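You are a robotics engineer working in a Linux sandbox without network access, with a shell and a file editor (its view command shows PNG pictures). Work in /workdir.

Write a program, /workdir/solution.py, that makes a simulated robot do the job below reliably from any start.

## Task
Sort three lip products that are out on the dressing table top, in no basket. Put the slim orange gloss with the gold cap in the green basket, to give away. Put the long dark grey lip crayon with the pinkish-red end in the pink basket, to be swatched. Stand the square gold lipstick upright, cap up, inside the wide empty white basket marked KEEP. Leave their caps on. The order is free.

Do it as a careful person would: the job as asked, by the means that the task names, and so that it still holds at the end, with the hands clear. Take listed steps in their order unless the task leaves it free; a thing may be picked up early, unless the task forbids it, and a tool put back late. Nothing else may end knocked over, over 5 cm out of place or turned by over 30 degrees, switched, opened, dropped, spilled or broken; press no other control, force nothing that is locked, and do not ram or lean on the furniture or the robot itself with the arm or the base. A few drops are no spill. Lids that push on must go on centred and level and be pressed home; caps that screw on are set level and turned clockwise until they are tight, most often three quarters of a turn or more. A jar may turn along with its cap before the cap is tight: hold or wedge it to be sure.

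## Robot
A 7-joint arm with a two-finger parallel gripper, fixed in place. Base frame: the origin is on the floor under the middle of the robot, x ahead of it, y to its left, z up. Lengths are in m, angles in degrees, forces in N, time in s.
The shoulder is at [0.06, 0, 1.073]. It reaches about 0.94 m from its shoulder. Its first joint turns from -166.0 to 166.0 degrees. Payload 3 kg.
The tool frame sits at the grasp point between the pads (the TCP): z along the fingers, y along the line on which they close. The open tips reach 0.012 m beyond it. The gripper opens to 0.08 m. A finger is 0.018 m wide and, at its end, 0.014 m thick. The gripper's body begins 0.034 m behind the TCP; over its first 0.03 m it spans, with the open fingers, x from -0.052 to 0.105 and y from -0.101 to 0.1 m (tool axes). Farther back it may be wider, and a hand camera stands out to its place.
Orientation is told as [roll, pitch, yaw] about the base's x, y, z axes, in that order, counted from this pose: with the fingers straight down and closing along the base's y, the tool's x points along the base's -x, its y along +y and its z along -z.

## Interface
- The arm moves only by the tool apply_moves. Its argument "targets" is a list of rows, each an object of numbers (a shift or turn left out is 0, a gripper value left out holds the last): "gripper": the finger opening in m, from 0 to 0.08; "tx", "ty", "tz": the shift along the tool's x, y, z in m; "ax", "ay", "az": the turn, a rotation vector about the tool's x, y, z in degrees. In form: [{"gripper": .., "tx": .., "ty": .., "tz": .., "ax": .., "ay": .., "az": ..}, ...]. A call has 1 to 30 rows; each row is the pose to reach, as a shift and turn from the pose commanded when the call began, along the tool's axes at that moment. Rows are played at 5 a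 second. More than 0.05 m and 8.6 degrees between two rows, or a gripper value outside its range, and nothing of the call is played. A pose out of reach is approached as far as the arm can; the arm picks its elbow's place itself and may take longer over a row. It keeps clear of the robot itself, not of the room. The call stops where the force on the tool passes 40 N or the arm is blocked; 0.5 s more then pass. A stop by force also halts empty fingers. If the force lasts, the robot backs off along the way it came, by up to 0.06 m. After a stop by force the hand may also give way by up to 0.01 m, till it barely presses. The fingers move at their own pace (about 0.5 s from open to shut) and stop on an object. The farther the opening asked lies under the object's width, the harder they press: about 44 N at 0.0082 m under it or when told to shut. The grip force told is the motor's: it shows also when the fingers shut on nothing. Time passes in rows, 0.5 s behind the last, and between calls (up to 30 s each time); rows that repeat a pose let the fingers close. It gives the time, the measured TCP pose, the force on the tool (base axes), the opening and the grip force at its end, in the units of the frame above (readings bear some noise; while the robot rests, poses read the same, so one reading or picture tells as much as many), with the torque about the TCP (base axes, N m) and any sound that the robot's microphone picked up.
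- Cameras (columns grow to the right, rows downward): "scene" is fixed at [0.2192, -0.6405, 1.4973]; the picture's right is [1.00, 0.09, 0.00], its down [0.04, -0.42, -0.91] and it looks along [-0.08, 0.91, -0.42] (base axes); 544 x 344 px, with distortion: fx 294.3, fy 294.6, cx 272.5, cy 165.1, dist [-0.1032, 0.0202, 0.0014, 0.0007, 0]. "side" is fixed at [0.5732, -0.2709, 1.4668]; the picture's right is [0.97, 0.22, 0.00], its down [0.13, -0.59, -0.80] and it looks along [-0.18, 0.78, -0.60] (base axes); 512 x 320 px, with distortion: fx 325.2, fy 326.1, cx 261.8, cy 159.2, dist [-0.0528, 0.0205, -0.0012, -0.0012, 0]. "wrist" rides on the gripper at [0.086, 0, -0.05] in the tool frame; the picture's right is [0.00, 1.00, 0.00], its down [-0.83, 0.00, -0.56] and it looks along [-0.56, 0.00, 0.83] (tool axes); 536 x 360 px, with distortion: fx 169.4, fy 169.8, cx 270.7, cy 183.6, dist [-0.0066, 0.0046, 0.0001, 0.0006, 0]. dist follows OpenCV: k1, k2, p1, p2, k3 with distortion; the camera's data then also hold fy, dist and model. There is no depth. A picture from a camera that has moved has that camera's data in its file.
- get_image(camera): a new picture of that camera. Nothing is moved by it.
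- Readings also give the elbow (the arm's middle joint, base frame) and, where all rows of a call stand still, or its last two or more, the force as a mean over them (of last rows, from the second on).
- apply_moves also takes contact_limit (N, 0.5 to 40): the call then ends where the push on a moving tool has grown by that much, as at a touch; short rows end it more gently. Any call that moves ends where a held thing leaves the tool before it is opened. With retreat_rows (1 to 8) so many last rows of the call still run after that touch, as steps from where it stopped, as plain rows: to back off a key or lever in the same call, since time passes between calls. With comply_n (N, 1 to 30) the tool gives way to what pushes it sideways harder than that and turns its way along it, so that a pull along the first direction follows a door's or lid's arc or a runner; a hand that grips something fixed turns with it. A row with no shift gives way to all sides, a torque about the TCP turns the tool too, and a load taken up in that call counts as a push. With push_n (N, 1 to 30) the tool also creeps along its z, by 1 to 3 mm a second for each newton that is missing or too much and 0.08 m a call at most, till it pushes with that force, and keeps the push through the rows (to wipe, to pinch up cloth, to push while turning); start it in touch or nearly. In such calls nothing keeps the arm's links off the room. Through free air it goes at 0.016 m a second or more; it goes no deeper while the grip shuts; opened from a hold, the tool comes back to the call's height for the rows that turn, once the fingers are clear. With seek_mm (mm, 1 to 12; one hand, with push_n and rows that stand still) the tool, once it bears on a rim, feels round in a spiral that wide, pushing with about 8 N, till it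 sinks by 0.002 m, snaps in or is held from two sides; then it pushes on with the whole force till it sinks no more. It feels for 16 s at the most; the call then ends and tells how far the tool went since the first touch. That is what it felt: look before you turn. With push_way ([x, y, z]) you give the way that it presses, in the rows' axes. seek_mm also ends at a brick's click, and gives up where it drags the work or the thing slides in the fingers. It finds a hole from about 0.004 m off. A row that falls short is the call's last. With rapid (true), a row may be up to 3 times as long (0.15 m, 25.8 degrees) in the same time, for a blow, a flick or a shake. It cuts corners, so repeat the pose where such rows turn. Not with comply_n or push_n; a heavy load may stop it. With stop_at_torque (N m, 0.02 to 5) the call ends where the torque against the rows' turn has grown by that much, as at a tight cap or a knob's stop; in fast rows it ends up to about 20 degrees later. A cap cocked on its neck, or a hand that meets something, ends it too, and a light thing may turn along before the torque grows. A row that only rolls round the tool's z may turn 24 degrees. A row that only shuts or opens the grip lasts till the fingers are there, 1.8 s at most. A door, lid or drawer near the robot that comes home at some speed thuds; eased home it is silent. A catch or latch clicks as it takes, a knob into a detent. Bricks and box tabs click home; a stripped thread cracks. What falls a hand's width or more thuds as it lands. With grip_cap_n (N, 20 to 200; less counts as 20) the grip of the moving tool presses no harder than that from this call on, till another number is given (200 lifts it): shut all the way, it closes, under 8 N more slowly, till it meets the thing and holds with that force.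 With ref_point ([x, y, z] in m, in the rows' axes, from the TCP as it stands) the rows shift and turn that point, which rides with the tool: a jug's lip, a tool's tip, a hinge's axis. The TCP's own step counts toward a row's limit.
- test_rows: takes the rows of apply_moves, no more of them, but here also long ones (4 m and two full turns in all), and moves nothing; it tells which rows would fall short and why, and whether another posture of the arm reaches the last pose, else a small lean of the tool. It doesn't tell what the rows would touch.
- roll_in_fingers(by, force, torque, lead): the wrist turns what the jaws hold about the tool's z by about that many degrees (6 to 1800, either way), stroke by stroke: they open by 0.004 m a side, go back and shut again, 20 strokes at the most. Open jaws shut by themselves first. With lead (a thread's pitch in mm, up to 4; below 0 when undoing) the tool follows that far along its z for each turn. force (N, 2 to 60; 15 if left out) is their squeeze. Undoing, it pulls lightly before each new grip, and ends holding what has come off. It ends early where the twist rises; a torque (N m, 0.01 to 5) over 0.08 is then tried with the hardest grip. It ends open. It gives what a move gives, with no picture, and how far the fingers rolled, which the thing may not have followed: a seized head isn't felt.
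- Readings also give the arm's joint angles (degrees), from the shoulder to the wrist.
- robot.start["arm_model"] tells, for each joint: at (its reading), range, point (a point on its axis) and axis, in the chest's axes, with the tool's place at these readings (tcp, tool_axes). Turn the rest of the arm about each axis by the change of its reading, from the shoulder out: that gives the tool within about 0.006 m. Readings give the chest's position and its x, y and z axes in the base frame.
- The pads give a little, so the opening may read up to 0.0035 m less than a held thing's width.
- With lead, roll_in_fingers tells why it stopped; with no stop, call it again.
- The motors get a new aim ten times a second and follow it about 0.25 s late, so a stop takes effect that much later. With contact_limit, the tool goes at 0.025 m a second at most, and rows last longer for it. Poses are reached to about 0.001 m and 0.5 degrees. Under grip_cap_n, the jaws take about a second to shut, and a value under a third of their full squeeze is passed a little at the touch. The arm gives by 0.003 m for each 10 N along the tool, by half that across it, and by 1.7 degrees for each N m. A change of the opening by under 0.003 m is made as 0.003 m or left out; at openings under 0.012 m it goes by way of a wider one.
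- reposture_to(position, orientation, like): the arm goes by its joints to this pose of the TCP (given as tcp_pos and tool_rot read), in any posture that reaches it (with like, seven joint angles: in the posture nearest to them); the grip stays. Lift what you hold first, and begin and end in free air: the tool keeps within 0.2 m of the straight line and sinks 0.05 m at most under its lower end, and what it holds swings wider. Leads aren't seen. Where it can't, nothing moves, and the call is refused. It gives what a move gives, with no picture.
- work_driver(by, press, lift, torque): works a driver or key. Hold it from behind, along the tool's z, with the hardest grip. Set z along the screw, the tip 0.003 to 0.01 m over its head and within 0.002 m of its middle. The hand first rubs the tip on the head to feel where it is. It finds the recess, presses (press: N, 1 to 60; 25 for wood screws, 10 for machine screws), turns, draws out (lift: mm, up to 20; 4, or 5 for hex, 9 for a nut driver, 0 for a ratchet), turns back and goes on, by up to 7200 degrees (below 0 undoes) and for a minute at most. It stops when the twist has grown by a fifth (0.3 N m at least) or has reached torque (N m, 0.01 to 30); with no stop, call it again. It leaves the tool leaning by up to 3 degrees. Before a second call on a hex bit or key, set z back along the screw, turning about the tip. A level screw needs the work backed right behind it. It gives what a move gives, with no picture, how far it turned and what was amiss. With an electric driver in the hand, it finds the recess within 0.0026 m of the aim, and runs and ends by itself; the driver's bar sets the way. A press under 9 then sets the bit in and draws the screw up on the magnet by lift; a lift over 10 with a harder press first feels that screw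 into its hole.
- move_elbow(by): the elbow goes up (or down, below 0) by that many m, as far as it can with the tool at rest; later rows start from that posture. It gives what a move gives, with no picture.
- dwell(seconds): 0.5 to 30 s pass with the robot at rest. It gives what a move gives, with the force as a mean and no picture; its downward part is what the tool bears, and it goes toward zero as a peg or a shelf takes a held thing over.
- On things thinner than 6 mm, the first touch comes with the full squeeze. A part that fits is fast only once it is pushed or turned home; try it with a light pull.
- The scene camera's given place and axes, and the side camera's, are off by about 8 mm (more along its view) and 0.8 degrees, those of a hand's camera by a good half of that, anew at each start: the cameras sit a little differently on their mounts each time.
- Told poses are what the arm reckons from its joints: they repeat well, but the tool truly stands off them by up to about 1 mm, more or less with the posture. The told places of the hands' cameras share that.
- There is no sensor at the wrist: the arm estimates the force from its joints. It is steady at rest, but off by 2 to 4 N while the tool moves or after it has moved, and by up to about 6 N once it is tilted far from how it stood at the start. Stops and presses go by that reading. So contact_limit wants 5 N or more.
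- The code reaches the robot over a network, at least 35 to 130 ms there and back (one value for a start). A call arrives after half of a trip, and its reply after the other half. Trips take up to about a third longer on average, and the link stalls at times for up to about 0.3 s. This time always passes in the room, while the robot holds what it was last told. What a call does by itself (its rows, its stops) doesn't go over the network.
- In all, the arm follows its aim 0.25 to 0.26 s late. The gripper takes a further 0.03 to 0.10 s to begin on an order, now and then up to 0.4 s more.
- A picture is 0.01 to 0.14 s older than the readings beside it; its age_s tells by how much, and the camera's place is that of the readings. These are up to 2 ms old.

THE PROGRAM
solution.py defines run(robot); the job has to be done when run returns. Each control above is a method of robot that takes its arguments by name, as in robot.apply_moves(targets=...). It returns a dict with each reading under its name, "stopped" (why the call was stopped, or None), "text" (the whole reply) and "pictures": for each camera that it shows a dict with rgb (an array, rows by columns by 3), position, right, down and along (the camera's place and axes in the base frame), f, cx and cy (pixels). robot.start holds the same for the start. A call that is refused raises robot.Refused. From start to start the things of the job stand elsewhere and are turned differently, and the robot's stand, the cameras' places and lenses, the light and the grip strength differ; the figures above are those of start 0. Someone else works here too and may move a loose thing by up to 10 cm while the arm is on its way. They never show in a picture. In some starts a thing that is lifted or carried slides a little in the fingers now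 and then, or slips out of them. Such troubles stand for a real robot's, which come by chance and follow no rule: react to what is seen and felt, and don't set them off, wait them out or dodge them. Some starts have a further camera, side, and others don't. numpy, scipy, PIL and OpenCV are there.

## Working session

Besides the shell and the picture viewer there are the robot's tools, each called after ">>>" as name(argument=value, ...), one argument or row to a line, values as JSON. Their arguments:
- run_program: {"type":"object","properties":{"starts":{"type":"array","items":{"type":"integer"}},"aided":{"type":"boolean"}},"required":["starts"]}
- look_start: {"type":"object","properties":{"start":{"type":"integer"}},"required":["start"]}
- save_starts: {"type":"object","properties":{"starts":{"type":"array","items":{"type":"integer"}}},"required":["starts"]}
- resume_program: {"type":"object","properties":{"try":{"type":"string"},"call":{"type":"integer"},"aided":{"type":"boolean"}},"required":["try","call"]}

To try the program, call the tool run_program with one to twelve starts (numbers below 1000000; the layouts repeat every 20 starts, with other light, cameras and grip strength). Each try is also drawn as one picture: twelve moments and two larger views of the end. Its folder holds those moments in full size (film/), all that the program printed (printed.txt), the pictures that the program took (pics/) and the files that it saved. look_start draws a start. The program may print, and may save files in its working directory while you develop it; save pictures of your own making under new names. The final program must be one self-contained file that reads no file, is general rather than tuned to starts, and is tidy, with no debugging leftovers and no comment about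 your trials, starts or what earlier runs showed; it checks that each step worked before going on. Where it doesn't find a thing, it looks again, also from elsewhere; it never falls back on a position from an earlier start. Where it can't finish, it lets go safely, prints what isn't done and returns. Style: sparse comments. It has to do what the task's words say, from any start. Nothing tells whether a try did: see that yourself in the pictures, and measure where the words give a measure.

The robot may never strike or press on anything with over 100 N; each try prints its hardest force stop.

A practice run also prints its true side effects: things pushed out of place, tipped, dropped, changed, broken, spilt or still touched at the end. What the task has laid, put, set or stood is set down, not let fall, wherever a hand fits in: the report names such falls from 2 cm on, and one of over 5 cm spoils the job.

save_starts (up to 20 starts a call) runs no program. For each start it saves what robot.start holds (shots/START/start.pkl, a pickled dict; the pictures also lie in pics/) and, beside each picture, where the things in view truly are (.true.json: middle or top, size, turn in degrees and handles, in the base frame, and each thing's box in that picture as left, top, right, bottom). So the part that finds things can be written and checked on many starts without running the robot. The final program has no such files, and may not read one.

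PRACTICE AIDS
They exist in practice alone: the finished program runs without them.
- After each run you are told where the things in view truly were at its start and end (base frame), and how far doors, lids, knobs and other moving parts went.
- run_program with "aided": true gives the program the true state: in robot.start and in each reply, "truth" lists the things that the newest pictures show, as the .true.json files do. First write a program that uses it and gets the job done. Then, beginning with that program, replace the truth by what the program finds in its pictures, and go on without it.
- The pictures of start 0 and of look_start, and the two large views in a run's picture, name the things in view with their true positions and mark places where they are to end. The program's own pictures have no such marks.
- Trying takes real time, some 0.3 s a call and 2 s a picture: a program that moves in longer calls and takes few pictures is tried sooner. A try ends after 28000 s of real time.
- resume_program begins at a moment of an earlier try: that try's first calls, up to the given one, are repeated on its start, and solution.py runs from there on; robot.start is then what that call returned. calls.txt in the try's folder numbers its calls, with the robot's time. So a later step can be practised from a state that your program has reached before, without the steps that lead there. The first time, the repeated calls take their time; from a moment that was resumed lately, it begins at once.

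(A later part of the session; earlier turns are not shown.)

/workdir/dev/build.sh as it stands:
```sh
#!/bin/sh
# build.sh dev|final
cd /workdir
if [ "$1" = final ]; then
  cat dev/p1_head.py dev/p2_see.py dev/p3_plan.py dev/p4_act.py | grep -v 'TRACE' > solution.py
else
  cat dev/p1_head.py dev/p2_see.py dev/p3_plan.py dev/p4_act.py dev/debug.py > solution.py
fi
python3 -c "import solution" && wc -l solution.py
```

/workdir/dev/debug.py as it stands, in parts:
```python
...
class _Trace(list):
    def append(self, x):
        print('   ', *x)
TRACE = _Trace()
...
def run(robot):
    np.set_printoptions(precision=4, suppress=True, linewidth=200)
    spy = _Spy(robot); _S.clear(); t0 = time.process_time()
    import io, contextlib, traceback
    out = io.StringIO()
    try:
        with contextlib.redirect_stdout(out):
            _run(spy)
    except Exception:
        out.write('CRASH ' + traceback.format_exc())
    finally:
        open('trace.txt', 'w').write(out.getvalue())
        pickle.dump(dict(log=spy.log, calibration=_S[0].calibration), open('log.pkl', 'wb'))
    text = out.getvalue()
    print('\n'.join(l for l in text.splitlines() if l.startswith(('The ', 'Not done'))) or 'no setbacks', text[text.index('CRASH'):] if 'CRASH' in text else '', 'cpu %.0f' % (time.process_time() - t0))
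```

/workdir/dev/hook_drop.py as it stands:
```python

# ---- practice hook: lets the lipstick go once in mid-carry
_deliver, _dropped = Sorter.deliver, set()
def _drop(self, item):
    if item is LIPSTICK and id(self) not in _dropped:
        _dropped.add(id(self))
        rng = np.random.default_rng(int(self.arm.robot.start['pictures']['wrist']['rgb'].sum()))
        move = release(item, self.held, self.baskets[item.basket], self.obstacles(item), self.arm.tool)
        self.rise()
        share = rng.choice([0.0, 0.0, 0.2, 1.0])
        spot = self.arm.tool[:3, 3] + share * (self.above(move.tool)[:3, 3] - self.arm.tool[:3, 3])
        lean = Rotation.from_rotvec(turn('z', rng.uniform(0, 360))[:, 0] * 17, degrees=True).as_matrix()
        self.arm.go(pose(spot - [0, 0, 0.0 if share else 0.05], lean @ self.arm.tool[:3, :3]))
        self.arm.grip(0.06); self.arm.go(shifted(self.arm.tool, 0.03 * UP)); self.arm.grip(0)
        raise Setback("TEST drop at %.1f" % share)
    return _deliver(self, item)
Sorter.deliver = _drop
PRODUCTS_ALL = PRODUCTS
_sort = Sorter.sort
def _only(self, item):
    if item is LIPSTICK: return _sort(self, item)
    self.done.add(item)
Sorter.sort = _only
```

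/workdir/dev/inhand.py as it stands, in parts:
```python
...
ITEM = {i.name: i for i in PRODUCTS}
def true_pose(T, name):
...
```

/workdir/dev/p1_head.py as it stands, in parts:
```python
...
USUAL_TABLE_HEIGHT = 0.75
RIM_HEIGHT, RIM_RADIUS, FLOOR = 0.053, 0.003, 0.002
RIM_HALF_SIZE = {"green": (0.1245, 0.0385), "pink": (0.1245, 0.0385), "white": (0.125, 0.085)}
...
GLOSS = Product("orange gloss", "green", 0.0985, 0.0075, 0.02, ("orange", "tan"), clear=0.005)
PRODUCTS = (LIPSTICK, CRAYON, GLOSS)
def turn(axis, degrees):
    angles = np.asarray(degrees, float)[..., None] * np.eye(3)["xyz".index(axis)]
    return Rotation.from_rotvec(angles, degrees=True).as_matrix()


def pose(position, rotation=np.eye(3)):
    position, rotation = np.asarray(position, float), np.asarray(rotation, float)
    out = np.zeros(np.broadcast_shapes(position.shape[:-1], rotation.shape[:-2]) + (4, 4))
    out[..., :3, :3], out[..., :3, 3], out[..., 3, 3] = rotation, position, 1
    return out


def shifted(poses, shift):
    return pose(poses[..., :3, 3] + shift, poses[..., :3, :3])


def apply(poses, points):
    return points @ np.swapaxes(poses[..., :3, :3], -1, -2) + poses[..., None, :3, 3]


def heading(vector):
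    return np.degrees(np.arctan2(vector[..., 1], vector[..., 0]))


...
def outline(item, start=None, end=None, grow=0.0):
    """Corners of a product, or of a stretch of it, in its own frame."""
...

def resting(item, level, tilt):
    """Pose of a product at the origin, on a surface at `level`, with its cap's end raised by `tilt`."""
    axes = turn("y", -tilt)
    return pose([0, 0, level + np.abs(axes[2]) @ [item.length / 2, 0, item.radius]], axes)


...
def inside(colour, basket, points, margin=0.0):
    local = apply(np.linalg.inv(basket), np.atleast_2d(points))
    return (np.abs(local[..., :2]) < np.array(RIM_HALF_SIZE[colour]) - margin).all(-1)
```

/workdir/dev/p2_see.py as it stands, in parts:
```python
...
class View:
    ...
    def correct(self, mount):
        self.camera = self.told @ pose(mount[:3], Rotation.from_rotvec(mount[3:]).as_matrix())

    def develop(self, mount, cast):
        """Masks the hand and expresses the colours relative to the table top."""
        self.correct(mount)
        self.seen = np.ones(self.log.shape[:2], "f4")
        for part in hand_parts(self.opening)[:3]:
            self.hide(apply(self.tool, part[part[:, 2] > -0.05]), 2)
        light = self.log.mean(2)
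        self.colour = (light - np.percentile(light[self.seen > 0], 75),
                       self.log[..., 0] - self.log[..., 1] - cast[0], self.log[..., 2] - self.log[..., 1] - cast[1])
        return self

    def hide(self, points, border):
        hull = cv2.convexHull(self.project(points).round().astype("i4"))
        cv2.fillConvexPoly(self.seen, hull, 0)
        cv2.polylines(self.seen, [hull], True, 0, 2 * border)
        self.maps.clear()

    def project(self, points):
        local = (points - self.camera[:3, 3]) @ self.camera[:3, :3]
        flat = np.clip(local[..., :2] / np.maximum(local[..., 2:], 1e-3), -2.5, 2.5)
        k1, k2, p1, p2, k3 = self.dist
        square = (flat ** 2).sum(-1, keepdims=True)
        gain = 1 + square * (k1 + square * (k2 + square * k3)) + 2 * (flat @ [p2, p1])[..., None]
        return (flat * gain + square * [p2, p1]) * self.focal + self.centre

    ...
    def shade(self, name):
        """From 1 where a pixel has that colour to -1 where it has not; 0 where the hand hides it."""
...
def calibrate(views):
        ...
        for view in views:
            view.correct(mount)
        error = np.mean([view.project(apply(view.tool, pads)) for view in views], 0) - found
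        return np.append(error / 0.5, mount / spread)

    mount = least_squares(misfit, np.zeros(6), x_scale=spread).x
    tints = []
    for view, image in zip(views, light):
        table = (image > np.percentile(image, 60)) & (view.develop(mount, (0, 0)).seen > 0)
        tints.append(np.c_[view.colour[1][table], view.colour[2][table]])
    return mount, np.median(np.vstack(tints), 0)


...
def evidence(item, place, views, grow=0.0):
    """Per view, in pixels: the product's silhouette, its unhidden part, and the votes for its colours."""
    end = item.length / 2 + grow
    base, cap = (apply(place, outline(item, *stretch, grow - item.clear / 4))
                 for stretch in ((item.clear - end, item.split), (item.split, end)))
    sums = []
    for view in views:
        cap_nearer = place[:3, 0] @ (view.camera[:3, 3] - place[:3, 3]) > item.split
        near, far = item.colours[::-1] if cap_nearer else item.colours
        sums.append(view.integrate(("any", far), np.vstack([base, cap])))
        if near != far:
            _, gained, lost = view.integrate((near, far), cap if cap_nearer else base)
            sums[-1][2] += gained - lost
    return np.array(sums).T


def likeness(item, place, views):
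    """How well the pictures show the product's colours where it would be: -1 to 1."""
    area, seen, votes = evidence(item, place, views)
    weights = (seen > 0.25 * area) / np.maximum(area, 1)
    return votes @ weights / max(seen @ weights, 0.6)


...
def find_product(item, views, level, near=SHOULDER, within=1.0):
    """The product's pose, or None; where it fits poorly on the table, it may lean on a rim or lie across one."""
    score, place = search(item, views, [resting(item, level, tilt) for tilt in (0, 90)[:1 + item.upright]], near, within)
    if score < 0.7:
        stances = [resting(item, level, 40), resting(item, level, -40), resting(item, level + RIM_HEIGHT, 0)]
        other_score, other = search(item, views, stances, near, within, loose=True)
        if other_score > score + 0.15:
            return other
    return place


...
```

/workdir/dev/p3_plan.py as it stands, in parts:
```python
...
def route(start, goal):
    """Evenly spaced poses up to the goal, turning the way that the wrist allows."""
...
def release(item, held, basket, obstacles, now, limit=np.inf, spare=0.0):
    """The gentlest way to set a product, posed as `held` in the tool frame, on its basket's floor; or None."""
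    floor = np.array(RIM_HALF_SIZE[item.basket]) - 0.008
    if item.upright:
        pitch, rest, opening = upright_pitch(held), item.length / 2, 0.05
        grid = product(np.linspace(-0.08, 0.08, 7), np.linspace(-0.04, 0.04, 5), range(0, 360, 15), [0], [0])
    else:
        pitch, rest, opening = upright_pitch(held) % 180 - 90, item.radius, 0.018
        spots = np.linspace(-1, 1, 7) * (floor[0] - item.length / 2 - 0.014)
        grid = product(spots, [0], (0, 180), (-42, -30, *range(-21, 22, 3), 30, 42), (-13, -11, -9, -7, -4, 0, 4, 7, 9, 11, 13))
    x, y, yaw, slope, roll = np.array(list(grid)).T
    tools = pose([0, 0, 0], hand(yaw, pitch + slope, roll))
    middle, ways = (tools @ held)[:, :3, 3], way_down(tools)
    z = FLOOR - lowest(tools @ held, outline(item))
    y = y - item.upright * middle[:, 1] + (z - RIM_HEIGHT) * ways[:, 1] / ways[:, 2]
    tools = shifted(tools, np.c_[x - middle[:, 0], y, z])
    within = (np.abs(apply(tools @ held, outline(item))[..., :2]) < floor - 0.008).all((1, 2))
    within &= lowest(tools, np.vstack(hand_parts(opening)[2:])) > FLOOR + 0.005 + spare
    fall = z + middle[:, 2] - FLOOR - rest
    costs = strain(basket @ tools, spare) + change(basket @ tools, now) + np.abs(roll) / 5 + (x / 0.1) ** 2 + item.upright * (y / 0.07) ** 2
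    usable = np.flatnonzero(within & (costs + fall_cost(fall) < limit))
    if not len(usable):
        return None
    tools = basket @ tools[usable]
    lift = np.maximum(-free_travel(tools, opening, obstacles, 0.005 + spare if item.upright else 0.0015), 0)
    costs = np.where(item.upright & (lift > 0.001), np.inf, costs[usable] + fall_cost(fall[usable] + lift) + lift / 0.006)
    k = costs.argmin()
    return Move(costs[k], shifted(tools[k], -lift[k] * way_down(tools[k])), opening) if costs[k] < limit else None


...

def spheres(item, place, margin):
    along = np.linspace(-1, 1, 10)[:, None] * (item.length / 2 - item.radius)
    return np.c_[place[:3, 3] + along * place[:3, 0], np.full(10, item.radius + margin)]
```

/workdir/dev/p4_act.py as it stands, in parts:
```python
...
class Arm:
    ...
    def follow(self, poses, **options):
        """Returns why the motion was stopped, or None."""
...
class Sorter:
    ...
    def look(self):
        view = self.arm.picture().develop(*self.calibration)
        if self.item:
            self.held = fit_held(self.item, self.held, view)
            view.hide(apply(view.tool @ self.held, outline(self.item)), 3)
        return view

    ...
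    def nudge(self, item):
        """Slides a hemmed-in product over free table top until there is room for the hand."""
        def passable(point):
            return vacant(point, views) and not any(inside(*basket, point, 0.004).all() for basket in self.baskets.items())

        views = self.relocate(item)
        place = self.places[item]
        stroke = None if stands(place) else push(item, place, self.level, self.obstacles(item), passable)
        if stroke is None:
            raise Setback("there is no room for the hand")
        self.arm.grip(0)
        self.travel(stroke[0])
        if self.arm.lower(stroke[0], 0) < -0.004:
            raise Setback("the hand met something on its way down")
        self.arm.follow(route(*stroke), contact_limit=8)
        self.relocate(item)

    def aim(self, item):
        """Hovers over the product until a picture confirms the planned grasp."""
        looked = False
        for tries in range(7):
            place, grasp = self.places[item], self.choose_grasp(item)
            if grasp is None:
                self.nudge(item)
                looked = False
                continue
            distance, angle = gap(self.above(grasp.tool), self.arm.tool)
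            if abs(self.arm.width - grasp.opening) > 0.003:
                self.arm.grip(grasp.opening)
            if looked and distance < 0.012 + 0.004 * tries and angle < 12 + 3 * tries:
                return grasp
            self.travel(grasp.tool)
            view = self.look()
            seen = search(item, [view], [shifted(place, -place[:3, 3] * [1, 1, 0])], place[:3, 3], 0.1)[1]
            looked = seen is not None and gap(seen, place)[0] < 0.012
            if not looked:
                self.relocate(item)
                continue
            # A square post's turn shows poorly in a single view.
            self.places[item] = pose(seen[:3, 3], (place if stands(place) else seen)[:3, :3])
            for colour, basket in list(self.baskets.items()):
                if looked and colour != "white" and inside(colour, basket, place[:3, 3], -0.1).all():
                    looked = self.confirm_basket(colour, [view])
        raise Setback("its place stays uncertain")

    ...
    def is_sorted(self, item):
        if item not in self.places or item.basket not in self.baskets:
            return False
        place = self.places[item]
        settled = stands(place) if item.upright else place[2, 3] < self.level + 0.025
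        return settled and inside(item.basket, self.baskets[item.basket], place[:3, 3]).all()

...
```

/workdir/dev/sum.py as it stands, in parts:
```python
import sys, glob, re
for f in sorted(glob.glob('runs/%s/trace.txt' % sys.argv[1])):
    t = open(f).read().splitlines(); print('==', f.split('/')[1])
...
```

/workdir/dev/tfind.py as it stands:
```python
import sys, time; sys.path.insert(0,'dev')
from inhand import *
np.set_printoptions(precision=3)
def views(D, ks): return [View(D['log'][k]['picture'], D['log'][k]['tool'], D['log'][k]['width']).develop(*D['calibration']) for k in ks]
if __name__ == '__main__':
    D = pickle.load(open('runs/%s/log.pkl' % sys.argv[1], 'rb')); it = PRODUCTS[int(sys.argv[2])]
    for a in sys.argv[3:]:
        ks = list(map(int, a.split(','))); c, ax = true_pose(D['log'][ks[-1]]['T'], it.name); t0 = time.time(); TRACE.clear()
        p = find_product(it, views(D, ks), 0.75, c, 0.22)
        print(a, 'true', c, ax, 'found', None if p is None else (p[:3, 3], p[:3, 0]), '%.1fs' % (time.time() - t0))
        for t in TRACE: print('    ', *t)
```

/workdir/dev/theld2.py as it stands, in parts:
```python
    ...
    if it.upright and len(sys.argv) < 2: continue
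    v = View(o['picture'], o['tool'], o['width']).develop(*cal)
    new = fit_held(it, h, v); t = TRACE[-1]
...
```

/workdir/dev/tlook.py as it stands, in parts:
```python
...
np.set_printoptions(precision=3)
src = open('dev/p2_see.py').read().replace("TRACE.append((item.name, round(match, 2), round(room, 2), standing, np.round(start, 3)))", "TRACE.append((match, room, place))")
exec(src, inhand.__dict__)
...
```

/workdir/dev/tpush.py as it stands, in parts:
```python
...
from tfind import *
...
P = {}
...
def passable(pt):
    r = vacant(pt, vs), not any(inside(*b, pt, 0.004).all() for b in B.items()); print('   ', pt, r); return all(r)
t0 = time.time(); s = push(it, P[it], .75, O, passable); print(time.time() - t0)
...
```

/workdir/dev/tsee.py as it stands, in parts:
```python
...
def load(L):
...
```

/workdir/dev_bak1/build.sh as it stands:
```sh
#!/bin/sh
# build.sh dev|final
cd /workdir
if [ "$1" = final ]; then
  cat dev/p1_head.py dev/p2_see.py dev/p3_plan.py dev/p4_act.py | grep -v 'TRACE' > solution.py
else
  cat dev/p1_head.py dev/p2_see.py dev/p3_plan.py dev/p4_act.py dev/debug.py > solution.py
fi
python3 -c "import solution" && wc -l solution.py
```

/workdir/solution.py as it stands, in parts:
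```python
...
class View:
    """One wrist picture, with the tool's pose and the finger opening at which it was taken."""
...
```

View /workdir/pics/show.png

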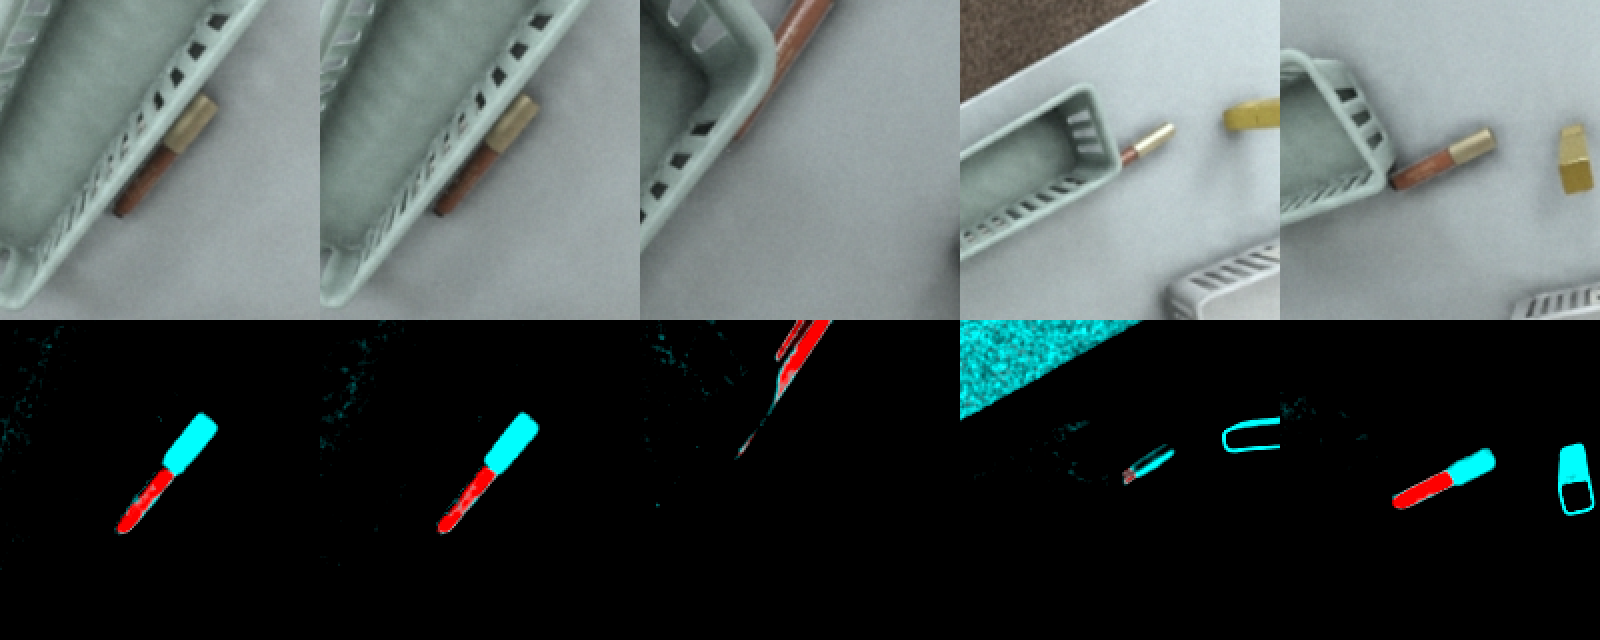

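```bash
cd /workdir; python3 - <<'E'
p='dev/p2_see.py'; s=open(p).read()
s=s.replace('''    def develop(self, mount, cast):
        """Masks the hand and expresses the colours relative to the table top."""
        self.correct(mount)
''','''    def develop(self, mount, cast, baskets):
        """Masks the hand and expresses the colours relative to the table top."""
        self.correct(mount)
        self.baskets = baskets
''')
s=s.replace("view.develop(mount, (0, 0)).seen","view.develop(mount, (0, 0), {}).seen")
s=s.replace('''    def project(self, points):''','''    def walled(self, points):
        """The share of the points that the walls of known baskets hide."""
        sight, shares = self.camera[:3, 3] - points, np.linspace(0, 1, 5)[:, None, None]
        hidden = np.zeros(len(points), bool)
        for colour, basket in self.baskets.items():
            to_rim = np.maximum(basket[2, 3] + RIM_HEIGHT - points[:, 2:], 0) / sight[:, 2:]
            within = inside(colour, basket, points + shares * to_rim * sight, TAPER * (1 - shares))
            hidden |= within.any(0) & ~within.all(0)
        return hidden.mean()

    def project(self, points):''')
s=s.replace('''    area, seen, votes = evidence(item, place, views)
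    weights''','''    area, seen, votes = evidence(item, place, views)
    walled = seen * [view.walled(spheres(item, place, 0)[:, :3]) for view in views]
    seen, votes = seen - walled, np.minimum(votes + walled, seen - walled)
    weights''')
s=s.replace('''        if other_score > score + 0.15:
''','''        if other_score > score + 0.15 and any(inside(*basket, other[:3, 3], -0.05) for basket in views[0].baskets.items()):
''')
open(p,'w').write(s)

p='dev/p3_plan.py'; s=open(p).read()
a=s.index('\n\ndef spheres'); sph=s[a:]; s=s[:a]
open(p,'w').write(s)
p='dev/p1_head.py'; s=open(p).read()
s=s.replace('\n\ndef resting(', sph+'\n\ndef resting(')
s=s.replace('RIM_HEIGHT, RIM_RADIUS, FLOOR = 0.053, 0.003, 0.002','RIM_HEIGHT, RIM_RADIUS, FLOOR, TAPER = 0.053, 0.003, 0.002, 0.008')
s=s.replace('''    local = apply(np.linalg.inv(basket), np.atleast_2d(points))
''','''    local = (points - basket[:3, 3]) @ basket[:3, :3]
''')
open(p,'w').write(s)
p='dev/p3_plan.py'; s=open(p).read()
s=s.replace('np.array(RIM_HALF_SIZE[item.basket]) - 0.008','np.array(RIM_HALF_SIZE[item.basket]) - TAPER')
open(p,'w').write(s)

p='dev/p4_act.py'; s=open(p).read()
s=s.replace('.develop(*self.calibration)','.develop(*self.calibration, self.baskets)')
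s=s.replace('''        self.arm.follow(route(*stroke), contact_limit=8)
''','''        self.arm.follow(route(*stroke), contact_limit=8)
        self.places[item] = shifted(place, self.arm.tool[:3, 3] - stroke[0][:3, 3])
''')
s=s.replace('inside(*basket, point, 0.004).all()','inside(*basket, point, 0.004)').replace('place[:3, 3], -0.1).all()','place[:3, 3], -0.1)').replace('place[:3, 3]).all()','place[:3, 3])')
open(p,'w').write(s)
E
sed -i "s/develop(\*D\['calibration'\])/develop(*D['calibration'], D['log'][ks[-1]]['baskets'] or D['log'][6]['baskets'])/" dev/tfind.py; sed -i "s/develop(\*cal)/develop(*cal, {})/" dev/theld2.py; sed -i 's/inside(\*b, pt, 0.004).all()/inside(*b, pt, 0.004)/' dev/tpush.py
grep -n 'inside(' dev/p?_*.py | cut -c1-170; python3 dev/tfind.py 018_start82 2 18,19 22,23 24,25,26,27,28,29 | cut -c1-150
```

```text
dev/p1_head.py:131:def inside(colour, basket, points, margin=0.0):
dev/p2_see.py:64:            within = inside(colour, basket, points + shares * to_rim * sight, TAPER * (1 - shares))
dev/p2_see.py:258:        if other_score > score + 0.15 and any(inside(*basket, other[:3, 3], -0.05) for basket in views[0].baskets.items()):
dev/p4_act.py:201:            return vacant(point, views) and not any(inside(*basket, point, 0.004) for basket in self.baskets.items())
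dev/p4_act.py:240:                if looked and colour != "white" and inside(colour, basket, place[:3, 3], -0.1):
dev/p4_act.py:315:        return settled and inside(item.basket, self.baskets[item.basket], place[:3, 3])
18,19 true [0.683 0.295 0.757] [-0.743  0.669  0.   ] found (array([0.686, 0.29 , 0.763]), array([-0.767,  0.596,  0.239])) 5.6s
     orange gloss 0.09 0.94 False [0.687 0.292 0.758] [-0.73  0.68  0.  ]
     orange gloss 0.09 0.94 False [0.687 0.292 0.758] [-0.73  0.68  0.  ]
     orange gloss 0.16 0.94 True [0.686 0.29  0.763] [-0.77  0.6   0.24]
     orange gloss 0.15 0.94 True [0.686 0.29  0.764] [-0.77  0.59  0.24]
     orange gloss 0.16 0.94 True [0.686 0.29  0.764] [-0.77  0.59  0.24]
     orange gloss -0.1 0.9 True [0.683 0.291 0.767] [-0.03  0.42 -0.91]
22,23 true [0.564 0.381 0.757] [-0.799  0.602  0.   ] found None 6.3s
     orange gloss -0.74 0.86 False [0.559 0.386 0.758] [ 0.82 -0.58  0.  ]
     orange gloss -0.2 0.85 False [0.562 0.384 0.758] [-0.81  0.59  0.  ]
     orange gloss -0.78 0.81 True [0.557 0.38  0.796] [-0.4   0.67 -0.63]
     orange gloss 0.0 0.48 True [0.302 0.796 0.207] [ 0.35 -0.57  0.74]
     orange gloss 0.0 0.0 True [0.516 0.887 0.617] [-0.15  0.97 -0.18]
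     orange gloss 0.0 1.0 True [0.451 0.97  0.534] [-0.05  0.93 -0.37]
24,25,26,27,28,29 true [0.564 0.381 0.757] [-0.799  0.602  0.   ] found (array([0.569, 0.376, 0.757]), array([-0.791,  0.611,  0.   ])) 14.9s
     orange gloss 0.34 0.97 False [0.569 0.376 0.758] [-0.79  0.61  0.  ]
     orange gloss 0.34 0.97 False [0.569 0.376 0.758] [-0.79  0.61  0.  ]
     orange gloss 0.34 0.97 False [0.569 0.376 0.757] [-0.79  0.61  0.  ]
     orange gloss 0.33 0.97 False [0.569 0.376 0.757] [-0.79  0.61  0.  ]
     orange gloss -0.13 0.97 True [0.562 0.379 0.771] [-0.28  0.4  -0.87]
     orange gloss -0.13 0.97 True [0.562 0.38  0.77 ] [-0.27  0.4  -0.87]
     orange gloss 0.43 0.97 True [0.569 0.377 0.755] [-0.8   0.58  0.14]
     orange gloss -0.13 0.97 True [0.562 0.38  0.77 ] [-0.26  0.39 -0.88]
```

```bash
cd /workdir; cat > /tmp/a.py <<'E'
import sys; sys.path.insert(0,'dev')
from tfind import *
D = pickle.load(open('runs/018_start82/log.pkl','rb')); tiles=[]
for k in (12,18,19,22):
    v=views(D,[k])[0]; c,ax=true_pose(D['log'][k]['T'],GLOSS.name); P=pose(c,turn('z',heading(ax)))
    print(k, evidence(GLOSS,P,[v]).ravel(), v.walled(spheres(GLOSS,P,0)[:,:3]), likeness(GLOSS,P,[v]))
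    x,y=v.project(c).astype(int); x,y=np.clip(x,60,476),np.clip(y,60,300)
    a = D['log'][k]['picture']['rgb']; b = np.dstack([((v.shade(n)+1)*127).astype('u1') for n in ('orange','tan','warm')]); ims=[]
    for i in (a,b):
        im=cv2.resize(i[y-60:y+60,x-60:x+60],None,fx=3,fy=3,interpolation=cv2.INTER_NEAREST)
        for st in ((None,None),(GLOSS.split,None)):
            h=cv2.convexHull(((v.project(apply(P,outline(GLOSS,*st)))+.5-[x-60,y-60])*3).astype('i4')); cv2.polylines(im,[h],True,(0,255,0),1)
        ims.append(im)
    tiles.append(np.vstack(ims))
cv2.imwrite('pics/show.png', np.hstack(tiles)[..., ::-1])
E
python3 /tmp/a.py
```

```text
12 [18874.183     0.        0.   ] 0.0 0.0
18 [ 707.171  707.171 -182.228] 0.0 -0.25768540155930025
19 [750.935 750.934 305.334] 0.0 0.4066048493333262
22 [ 558.375  558.375 -338.875] 0.7 0.1551760448487291
```

View /workdir/pics/show.png

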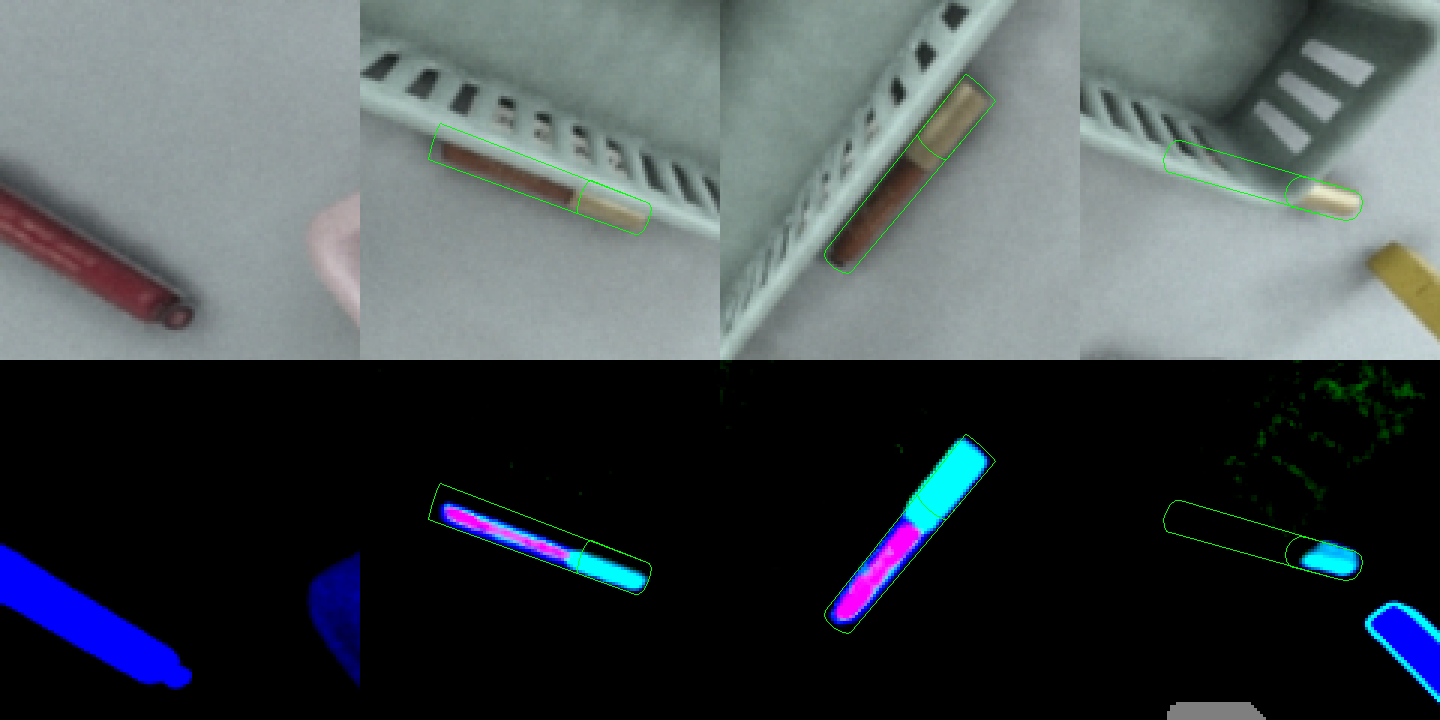

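```bash
cd /workdir; python3 - <<'E'
p='dev/p2_see.py'; s=open(p).read()
s=s.replace('''            within = inside(colour, basket, points + shares * to_rim * sight, TAPER * (1 - shares))
            hidden |= within.any(0) & ~within.all(0)
''','''            outer, inner = (inside(colour, basket, points + shares * to_rim * sight, TAPER * (1 - shares) + side * shares)
                            for side in (-RIM_RADIUS, RIM_RADIUS))
            hidden |= outer.any(0) & ~inner.all(0)
''')
s=s.replace('''    walled = seen * [view.walled(spheres(item, place, 0)[:, :3]) for view in views]
''','''    surface = apply(place, np.vstack(np.linspace(*np.split(outline(item), 2), 8)))
    walled = seen * [view.walled(surface) for view in views]
''')
open(p,'w').write(s)
p='dev/p1_head.py'; s=open(p).read()
a=s.index('\n\ndef spheres'); b=s.index('\n\ndef resting('); sph=s[a:b]; open(p,'w').write(s[:a]+s[b:])
open('dev/p3_plan.py','a').write(sph)
E
tail -8 dev/p3_plan.py; python3 dev/tfind.py 018_start82 2 18,19 22,23 24,25,26,27,28,29 | cut -c1-150
cat > dev/tall.py <<'E'
# every logged inspect pair / sweep: find each product and compare with the truth
import sys, re; sys.path.insert(0,'dev')
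from tfind import *
for f in sorted(glob.glob('runs/%s/trace.txt' % sys.argv[1])):
    D = pickle.load(open(f.replace('trace.txt', 'log.pkl'), 'rb')); lines = open(f).read().splitlines(); out = []
    jobs = [(it, list(range(6)), None) for it in PRODUCTS]
    for i, l in enumerate(lines):
        if l.startswith('>> relocate'):
            ks = [int(m.split()[-1]) for m in lines[i:i+14] if ' picture ' in m][:2]
            if len(ks) == 2: jobs.append((ITEM[l[12:]], ks, 0.22))
    for it, ks, w in jobs[:9]:
        c, ax = true_pose(D['log'][ks[-1]]['T'], it.name); TRACE.clear()
        p = find_product(it, views(D, ks), 0.75, *([c, w] if w else []))
        T = [t for t in TRACE if t[0] == it.name]
        good = [t for t in T if np.linalg.norm(t[4] - c) < 0.015]; bad = [t for t in T if np.linalg.norm(t[4] - c) > 0.06 and min(t[1:3]) > 0.1]
        out.append('%s%s %s %.2f/%.2f%s' % (it.name.split()[-1][:2], '' if w else 'S', 'NONE' if p is None else '%.0f' % (1e3*np.linalg.norm(p[:3, 3] - c)), *max([t[1:3] for t in good], default=(0, 0)), ' !%.2f/%.2f' % max([t[1:3] for t in bad], key=sum) if bad else ''))
    print(f.split('/')[1], ' | '.join(out), flush=True)
E
(timeout 560 python3 dev/tall.py '01[46]_*' > /tmp/t1.txt &  timeout 560 python3 dev/tall.py '01[78]_*' > /tmp/t2.txt; wait); cat /tmp/t1.txt /tmp/t2.txt
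```

```text
    middles = (tools @ held)[:, :3, 3]
    k = np.argmin(heights + middles[:, 2])
    return shifted(tools[k], spot + [-middles[k, 0], -middles[k, 1], heights[k]])


def spheres(item, place, margin):
    along = np.linspace(-1, 1, 10)[:, None] * (item.length / 2 - item.radius)
    return np.c_[place[:3, 3] + along * place[:3, 0], np.full(10, item.radius + margin)]
18,19 true [0.683 0.295 0.757] [-0.743  0.669  0.   ] found (array([0.689, 0.29 , 0.757]), array([-0.729,  0.684,  0.   ])) 5.2s
     orange gloss 0.29 0.94 False [0.689 0.29  0.758] [-0.73  0.68  0.  ]
     orange gloss 0.29 0.94 False [0.687 0.292 0.758] [-0.73  0.68  0.  ]
     orange gloss 0.36 0.94 True [0.686 0.29  0.763] [-0.77  0.6   0.24]
     orange gloss 0.09 0.9 True [0.683 0.291 0.767] [-0.03  0.42 -0.91]
     orange gloss 0.36 0.94 True [0.686 0.29  0.764] [-0.77  0.59  0.24]
     orange gloss 0.35 0.94 True [0.686 0.29  0.764] [-0.77  0.59  0.24]
22,23 true [0.564 0.381 0.757] [-0.799  0.602  0.   ] found None 5.4s
     orange gloss -0.16 0.85 False [0.561 0.384 0.758] [-0.81  0.59  0.  ]
     orange gloss -0.16 0.85 False [0.562 0.384 0.758] [-0.81  0.59  0.  ]
     orange gloss -0.77 0.81 True [0.557 0.38  0.796] [-0.4   0.67 -0.63]
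     orange gloss 0.0 0.48 True [0.302 0.796 0.207] [ 0.35 -0.57  0.74]
     orange gloss 0.0 0.0 True [0.516 0.887 0.617] [-0.15  0.97 -0.18]
     orange gloss 0.0 1.0 True [0.451 0.97  0.534] [-0.05  0.93 -0.37]
24,25,26,27,28,29 true [0.564 0.381 0.757] [-0.799  0.602  0.   ] found (array([0.569, 0.376, 0.757]), array([-0.791,  0.611,  0.   ])) 14.3s
     orange gloss 0.37 0.97 False [0.569 0.376 0.758] [-0.79  0.61  0.  ]
     orange gloss 0.37 0.97 False [0.569 0.376 0.758] [-0.79  0.61  0.  ]
     orange gloss 0.37 0.97 False [0.569 0.376 0.757] [-0.79  0.61  0.  ]
     orange gloss 0.37 0.97 False [0.569 0.376 0.757] [-0.79  0.61  0.  ]
     orange gloss -0.06 0.97 True [0.562 0.379 0.771] [-0.28  0.4  -0.87]
     orange gloss 0.49 0.97 True [0.569 0.377 0.755] [-0.8   0.58  0.14]
     orange gloss -0.06 0.97 True [0.562 0.38  0.77 ] [-0.26  0.39 -0.88]
     orange gloss -0.07 0.97 True [0.562 0.38  0.77 ] [-0.27  0.4  -0.87]
014_start38 liS 2 0.66/0.88 | crS 2 0.53/0.94 | glS 5 0.52/0.99 | li 3 0.87/0.94 | cr 4 0.75/0.98 | gl 4 0.37/0.75
014_start41 liS 2 0.77/1.00 | crS 1 0.61/1.00 | glS 4 0.62/1.01 | li 3 0.90/0.91 | cr 5 0.62/0.89 | gl 2 0.75/1.00 | gl 3 0.65/0.66 | li 3 0.84/0.91 | cr 4 0.60/0.92
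014_start47 liS 1 0.67/0.98 | crS 1 0.59/0.97 | glS 3 0.55/1.00 | li 3 0.84/0.95 | cr 3 0.91/0.96 !0.13/1.08 | gl 3 0.61/0.95
014_start49 liS 2 0.75/0.91 | crS 4 0.59/0.95 | glS 1 0.60/1.00 | li 3 0.88/0.95 | cr 4 0.78/0.91 | gl 3 0.56/0.83
014_start50 liS 2 0.72/1.00 | crS 1 0.53/1.00 | glS 6 0.53/1.00 | li 3 0.84/0.94 | cr 4 0.70/0.89 | gl 3 0.39/0.70
014_start58 liS 1 0.73/0.90 | crS 2 0.65/0.95 | glS 4 0.60/1.00 | li 3 0.88/0.95 | cr 3 0.78/0.96 | gl 3 0.43/0.64
016_start61 liS 1 0.71/0.99 | crS 2 0.55/1.00 | glS 5 0.47/0.99 | li 1 0.75/0.87 | li 3 0.85/0.94 | cr 2 0.76/1.00 | cr 4 0.74/0.94 | gl 2 0.66/1.00 | gl 3 0.58/0.67
016_start63 liS 1 0.80/0.98 | crS 2 0.59/0.98 | glS 2 0.53/0.98 | li 1 0.78/0.98 | li 3 0.89/0.96 | cr 1 0.80/1.00 | cr 3 0.90/0.93 | gl 1 0.68/1.00 | gl 5 0.53/0.76
016_start64 liS 2 0.60/0.97 | crS 2 0.45/0.92 | glS 5 0.47/1.01 | li 1 0.83/1.00 | li 3 0.89/0.96 | cr 2 0.77/1.00 | cr 3 0.84/0.99 | gl 3 0.59/1.00 | gl 3 0.36/0.71
016_start78 liS 2 0.71/0.90 | crS 2 0.50/0.95 | glS 8 0.45/1.00 | li 1 0.68/0.95 | li 3 0.87/0.95 | cr 2 0.77/1.00 | cr 2 0.74/1.00 | cr 1 0.83/0.80 | li 3 0.87/0.95
017_start65 liS 2 0.71/0.99 | crS 2 0.41/0.97 | glS 4 0.54/1.00 | cr 0 0.76/1.00 | cr 3 0.80/0.99 !0.42/0.85 | gl 1 0.64/0.96 | gl 3 0.57/0.96 | cr 3 0.80/0.99 !0.39/0.85
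017_start67 liS 2 0.66/0.97 | crS 2 0.62/0.94 | glS 3 0.63/1.02 | cr 1 0.90/0.74 | cr 3 0.77/0.91 | gl 1 0.73/1.00 | gl 27 0.00/0.00 | cr 3 0.79/0.90 | gl 28 0.00/0.00
017_start70 liS 1 0.75/1.00 | crS 0 0.64/1.00 | glS 6 0.59/1.00 | cr 2 0.76/0.88 | gl 3 0.66/0.82 | gl 6 0.59/0.39 | gl 5 0.60/0.38 | gl 6 0.59/0.40 | gl 5 0.60/0.38
017_start74 liS 1 0.73/0.99 | crS 1 0.49/0.98 | glS 3 0.59/1.00 | cr 1 0.86/0.81
017_start80 liS 1 0.70/0.96 | crS 1 0.47/0.99 | glS 5 0.44/1.01 | cr 5 0.79/1.00 | cr 8 0.46/0.98 | gl 3 0.65/0.97 | gl 6 0.57/0.61 | cr 8 0.44/0.99
017_start95 liS 1 0.64/0.98 | crS 2 0.61/0.97 | glS 3 0.62/1.02 | cr 6 0.96/0.81 !0.38/0.90 | gl 28 0.00/0.00 | gl 27 0.00/0.00 | cr 6 0.96/0.82
018_start81 liS 1 0.77/1.00 | crS 0 0.57/1.00 | glS 6 0.56/1.00 | cr 1 0.87/0.70 !0.12/0.78 | cr 1 0.86/0.70 !0.13/0.77 | cr 1 0.82/0.68 !0.13/0.76 | cr 3 0.87/0.94 | gl 2 0.49/0.78 | gl 2 0.50/0.79
018_start82 liS 1 0.73/0.91 | crS 1 0.50/0.95 | glS 4 0.49/1.00 | cr 0 0.53/1.00 | cr 0 0.55/1.00 | cr 1 0.86/0.94 | cr 3 0.83/0.98 | gl 7 0.36/0.94 | gl 8 0.40/0.94
018_start83 liS 1 0.77/0.99 | crS 1 0.52/0.97 | glS 3 0.57/0.99 | cr 0 0.85/0.77 !0.46/0.64 | cr 0 0.84/0.77 !0.53/0.71 | cr 1 0.84/0.74 !0.22/0.70 | cr 4 0.82/0.92 | gl NONE 0.00/0.00 | cr 4 0.82/0.91
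018_start84 liS 1 0.65/0.97 | crS 1 0.53/0.93 | glS 5 0.55/1.01 | cr 1 0.83/0.77 | cr 1 0.84/0.76 !0.24/0.76 | cr 1 0.81/0.81 | cr 3 0.83/0.97 | gl 2 0.74/0.77 | gl 2 0.75/0.78
018_start86 liS 1 0.66/0.98 | crS 3 0.62/0.93 | glS 3 0.61/0.98 | cr 2 0.83/1.00 !0.32/0.64 | cr 2 0.85/1.00 !0.39/0.74 | cr 2 0.81/0.99 !0.41/0.73 | cr 3 0.89/0.86 | gl 28 0.00/0.00 | gl 28 0.00/0.00
```

```bash
cd /workdir
dev/build.sh dev; cat dev/hook_drop.py >> solution.py
```

```text
1114 solution.py
```

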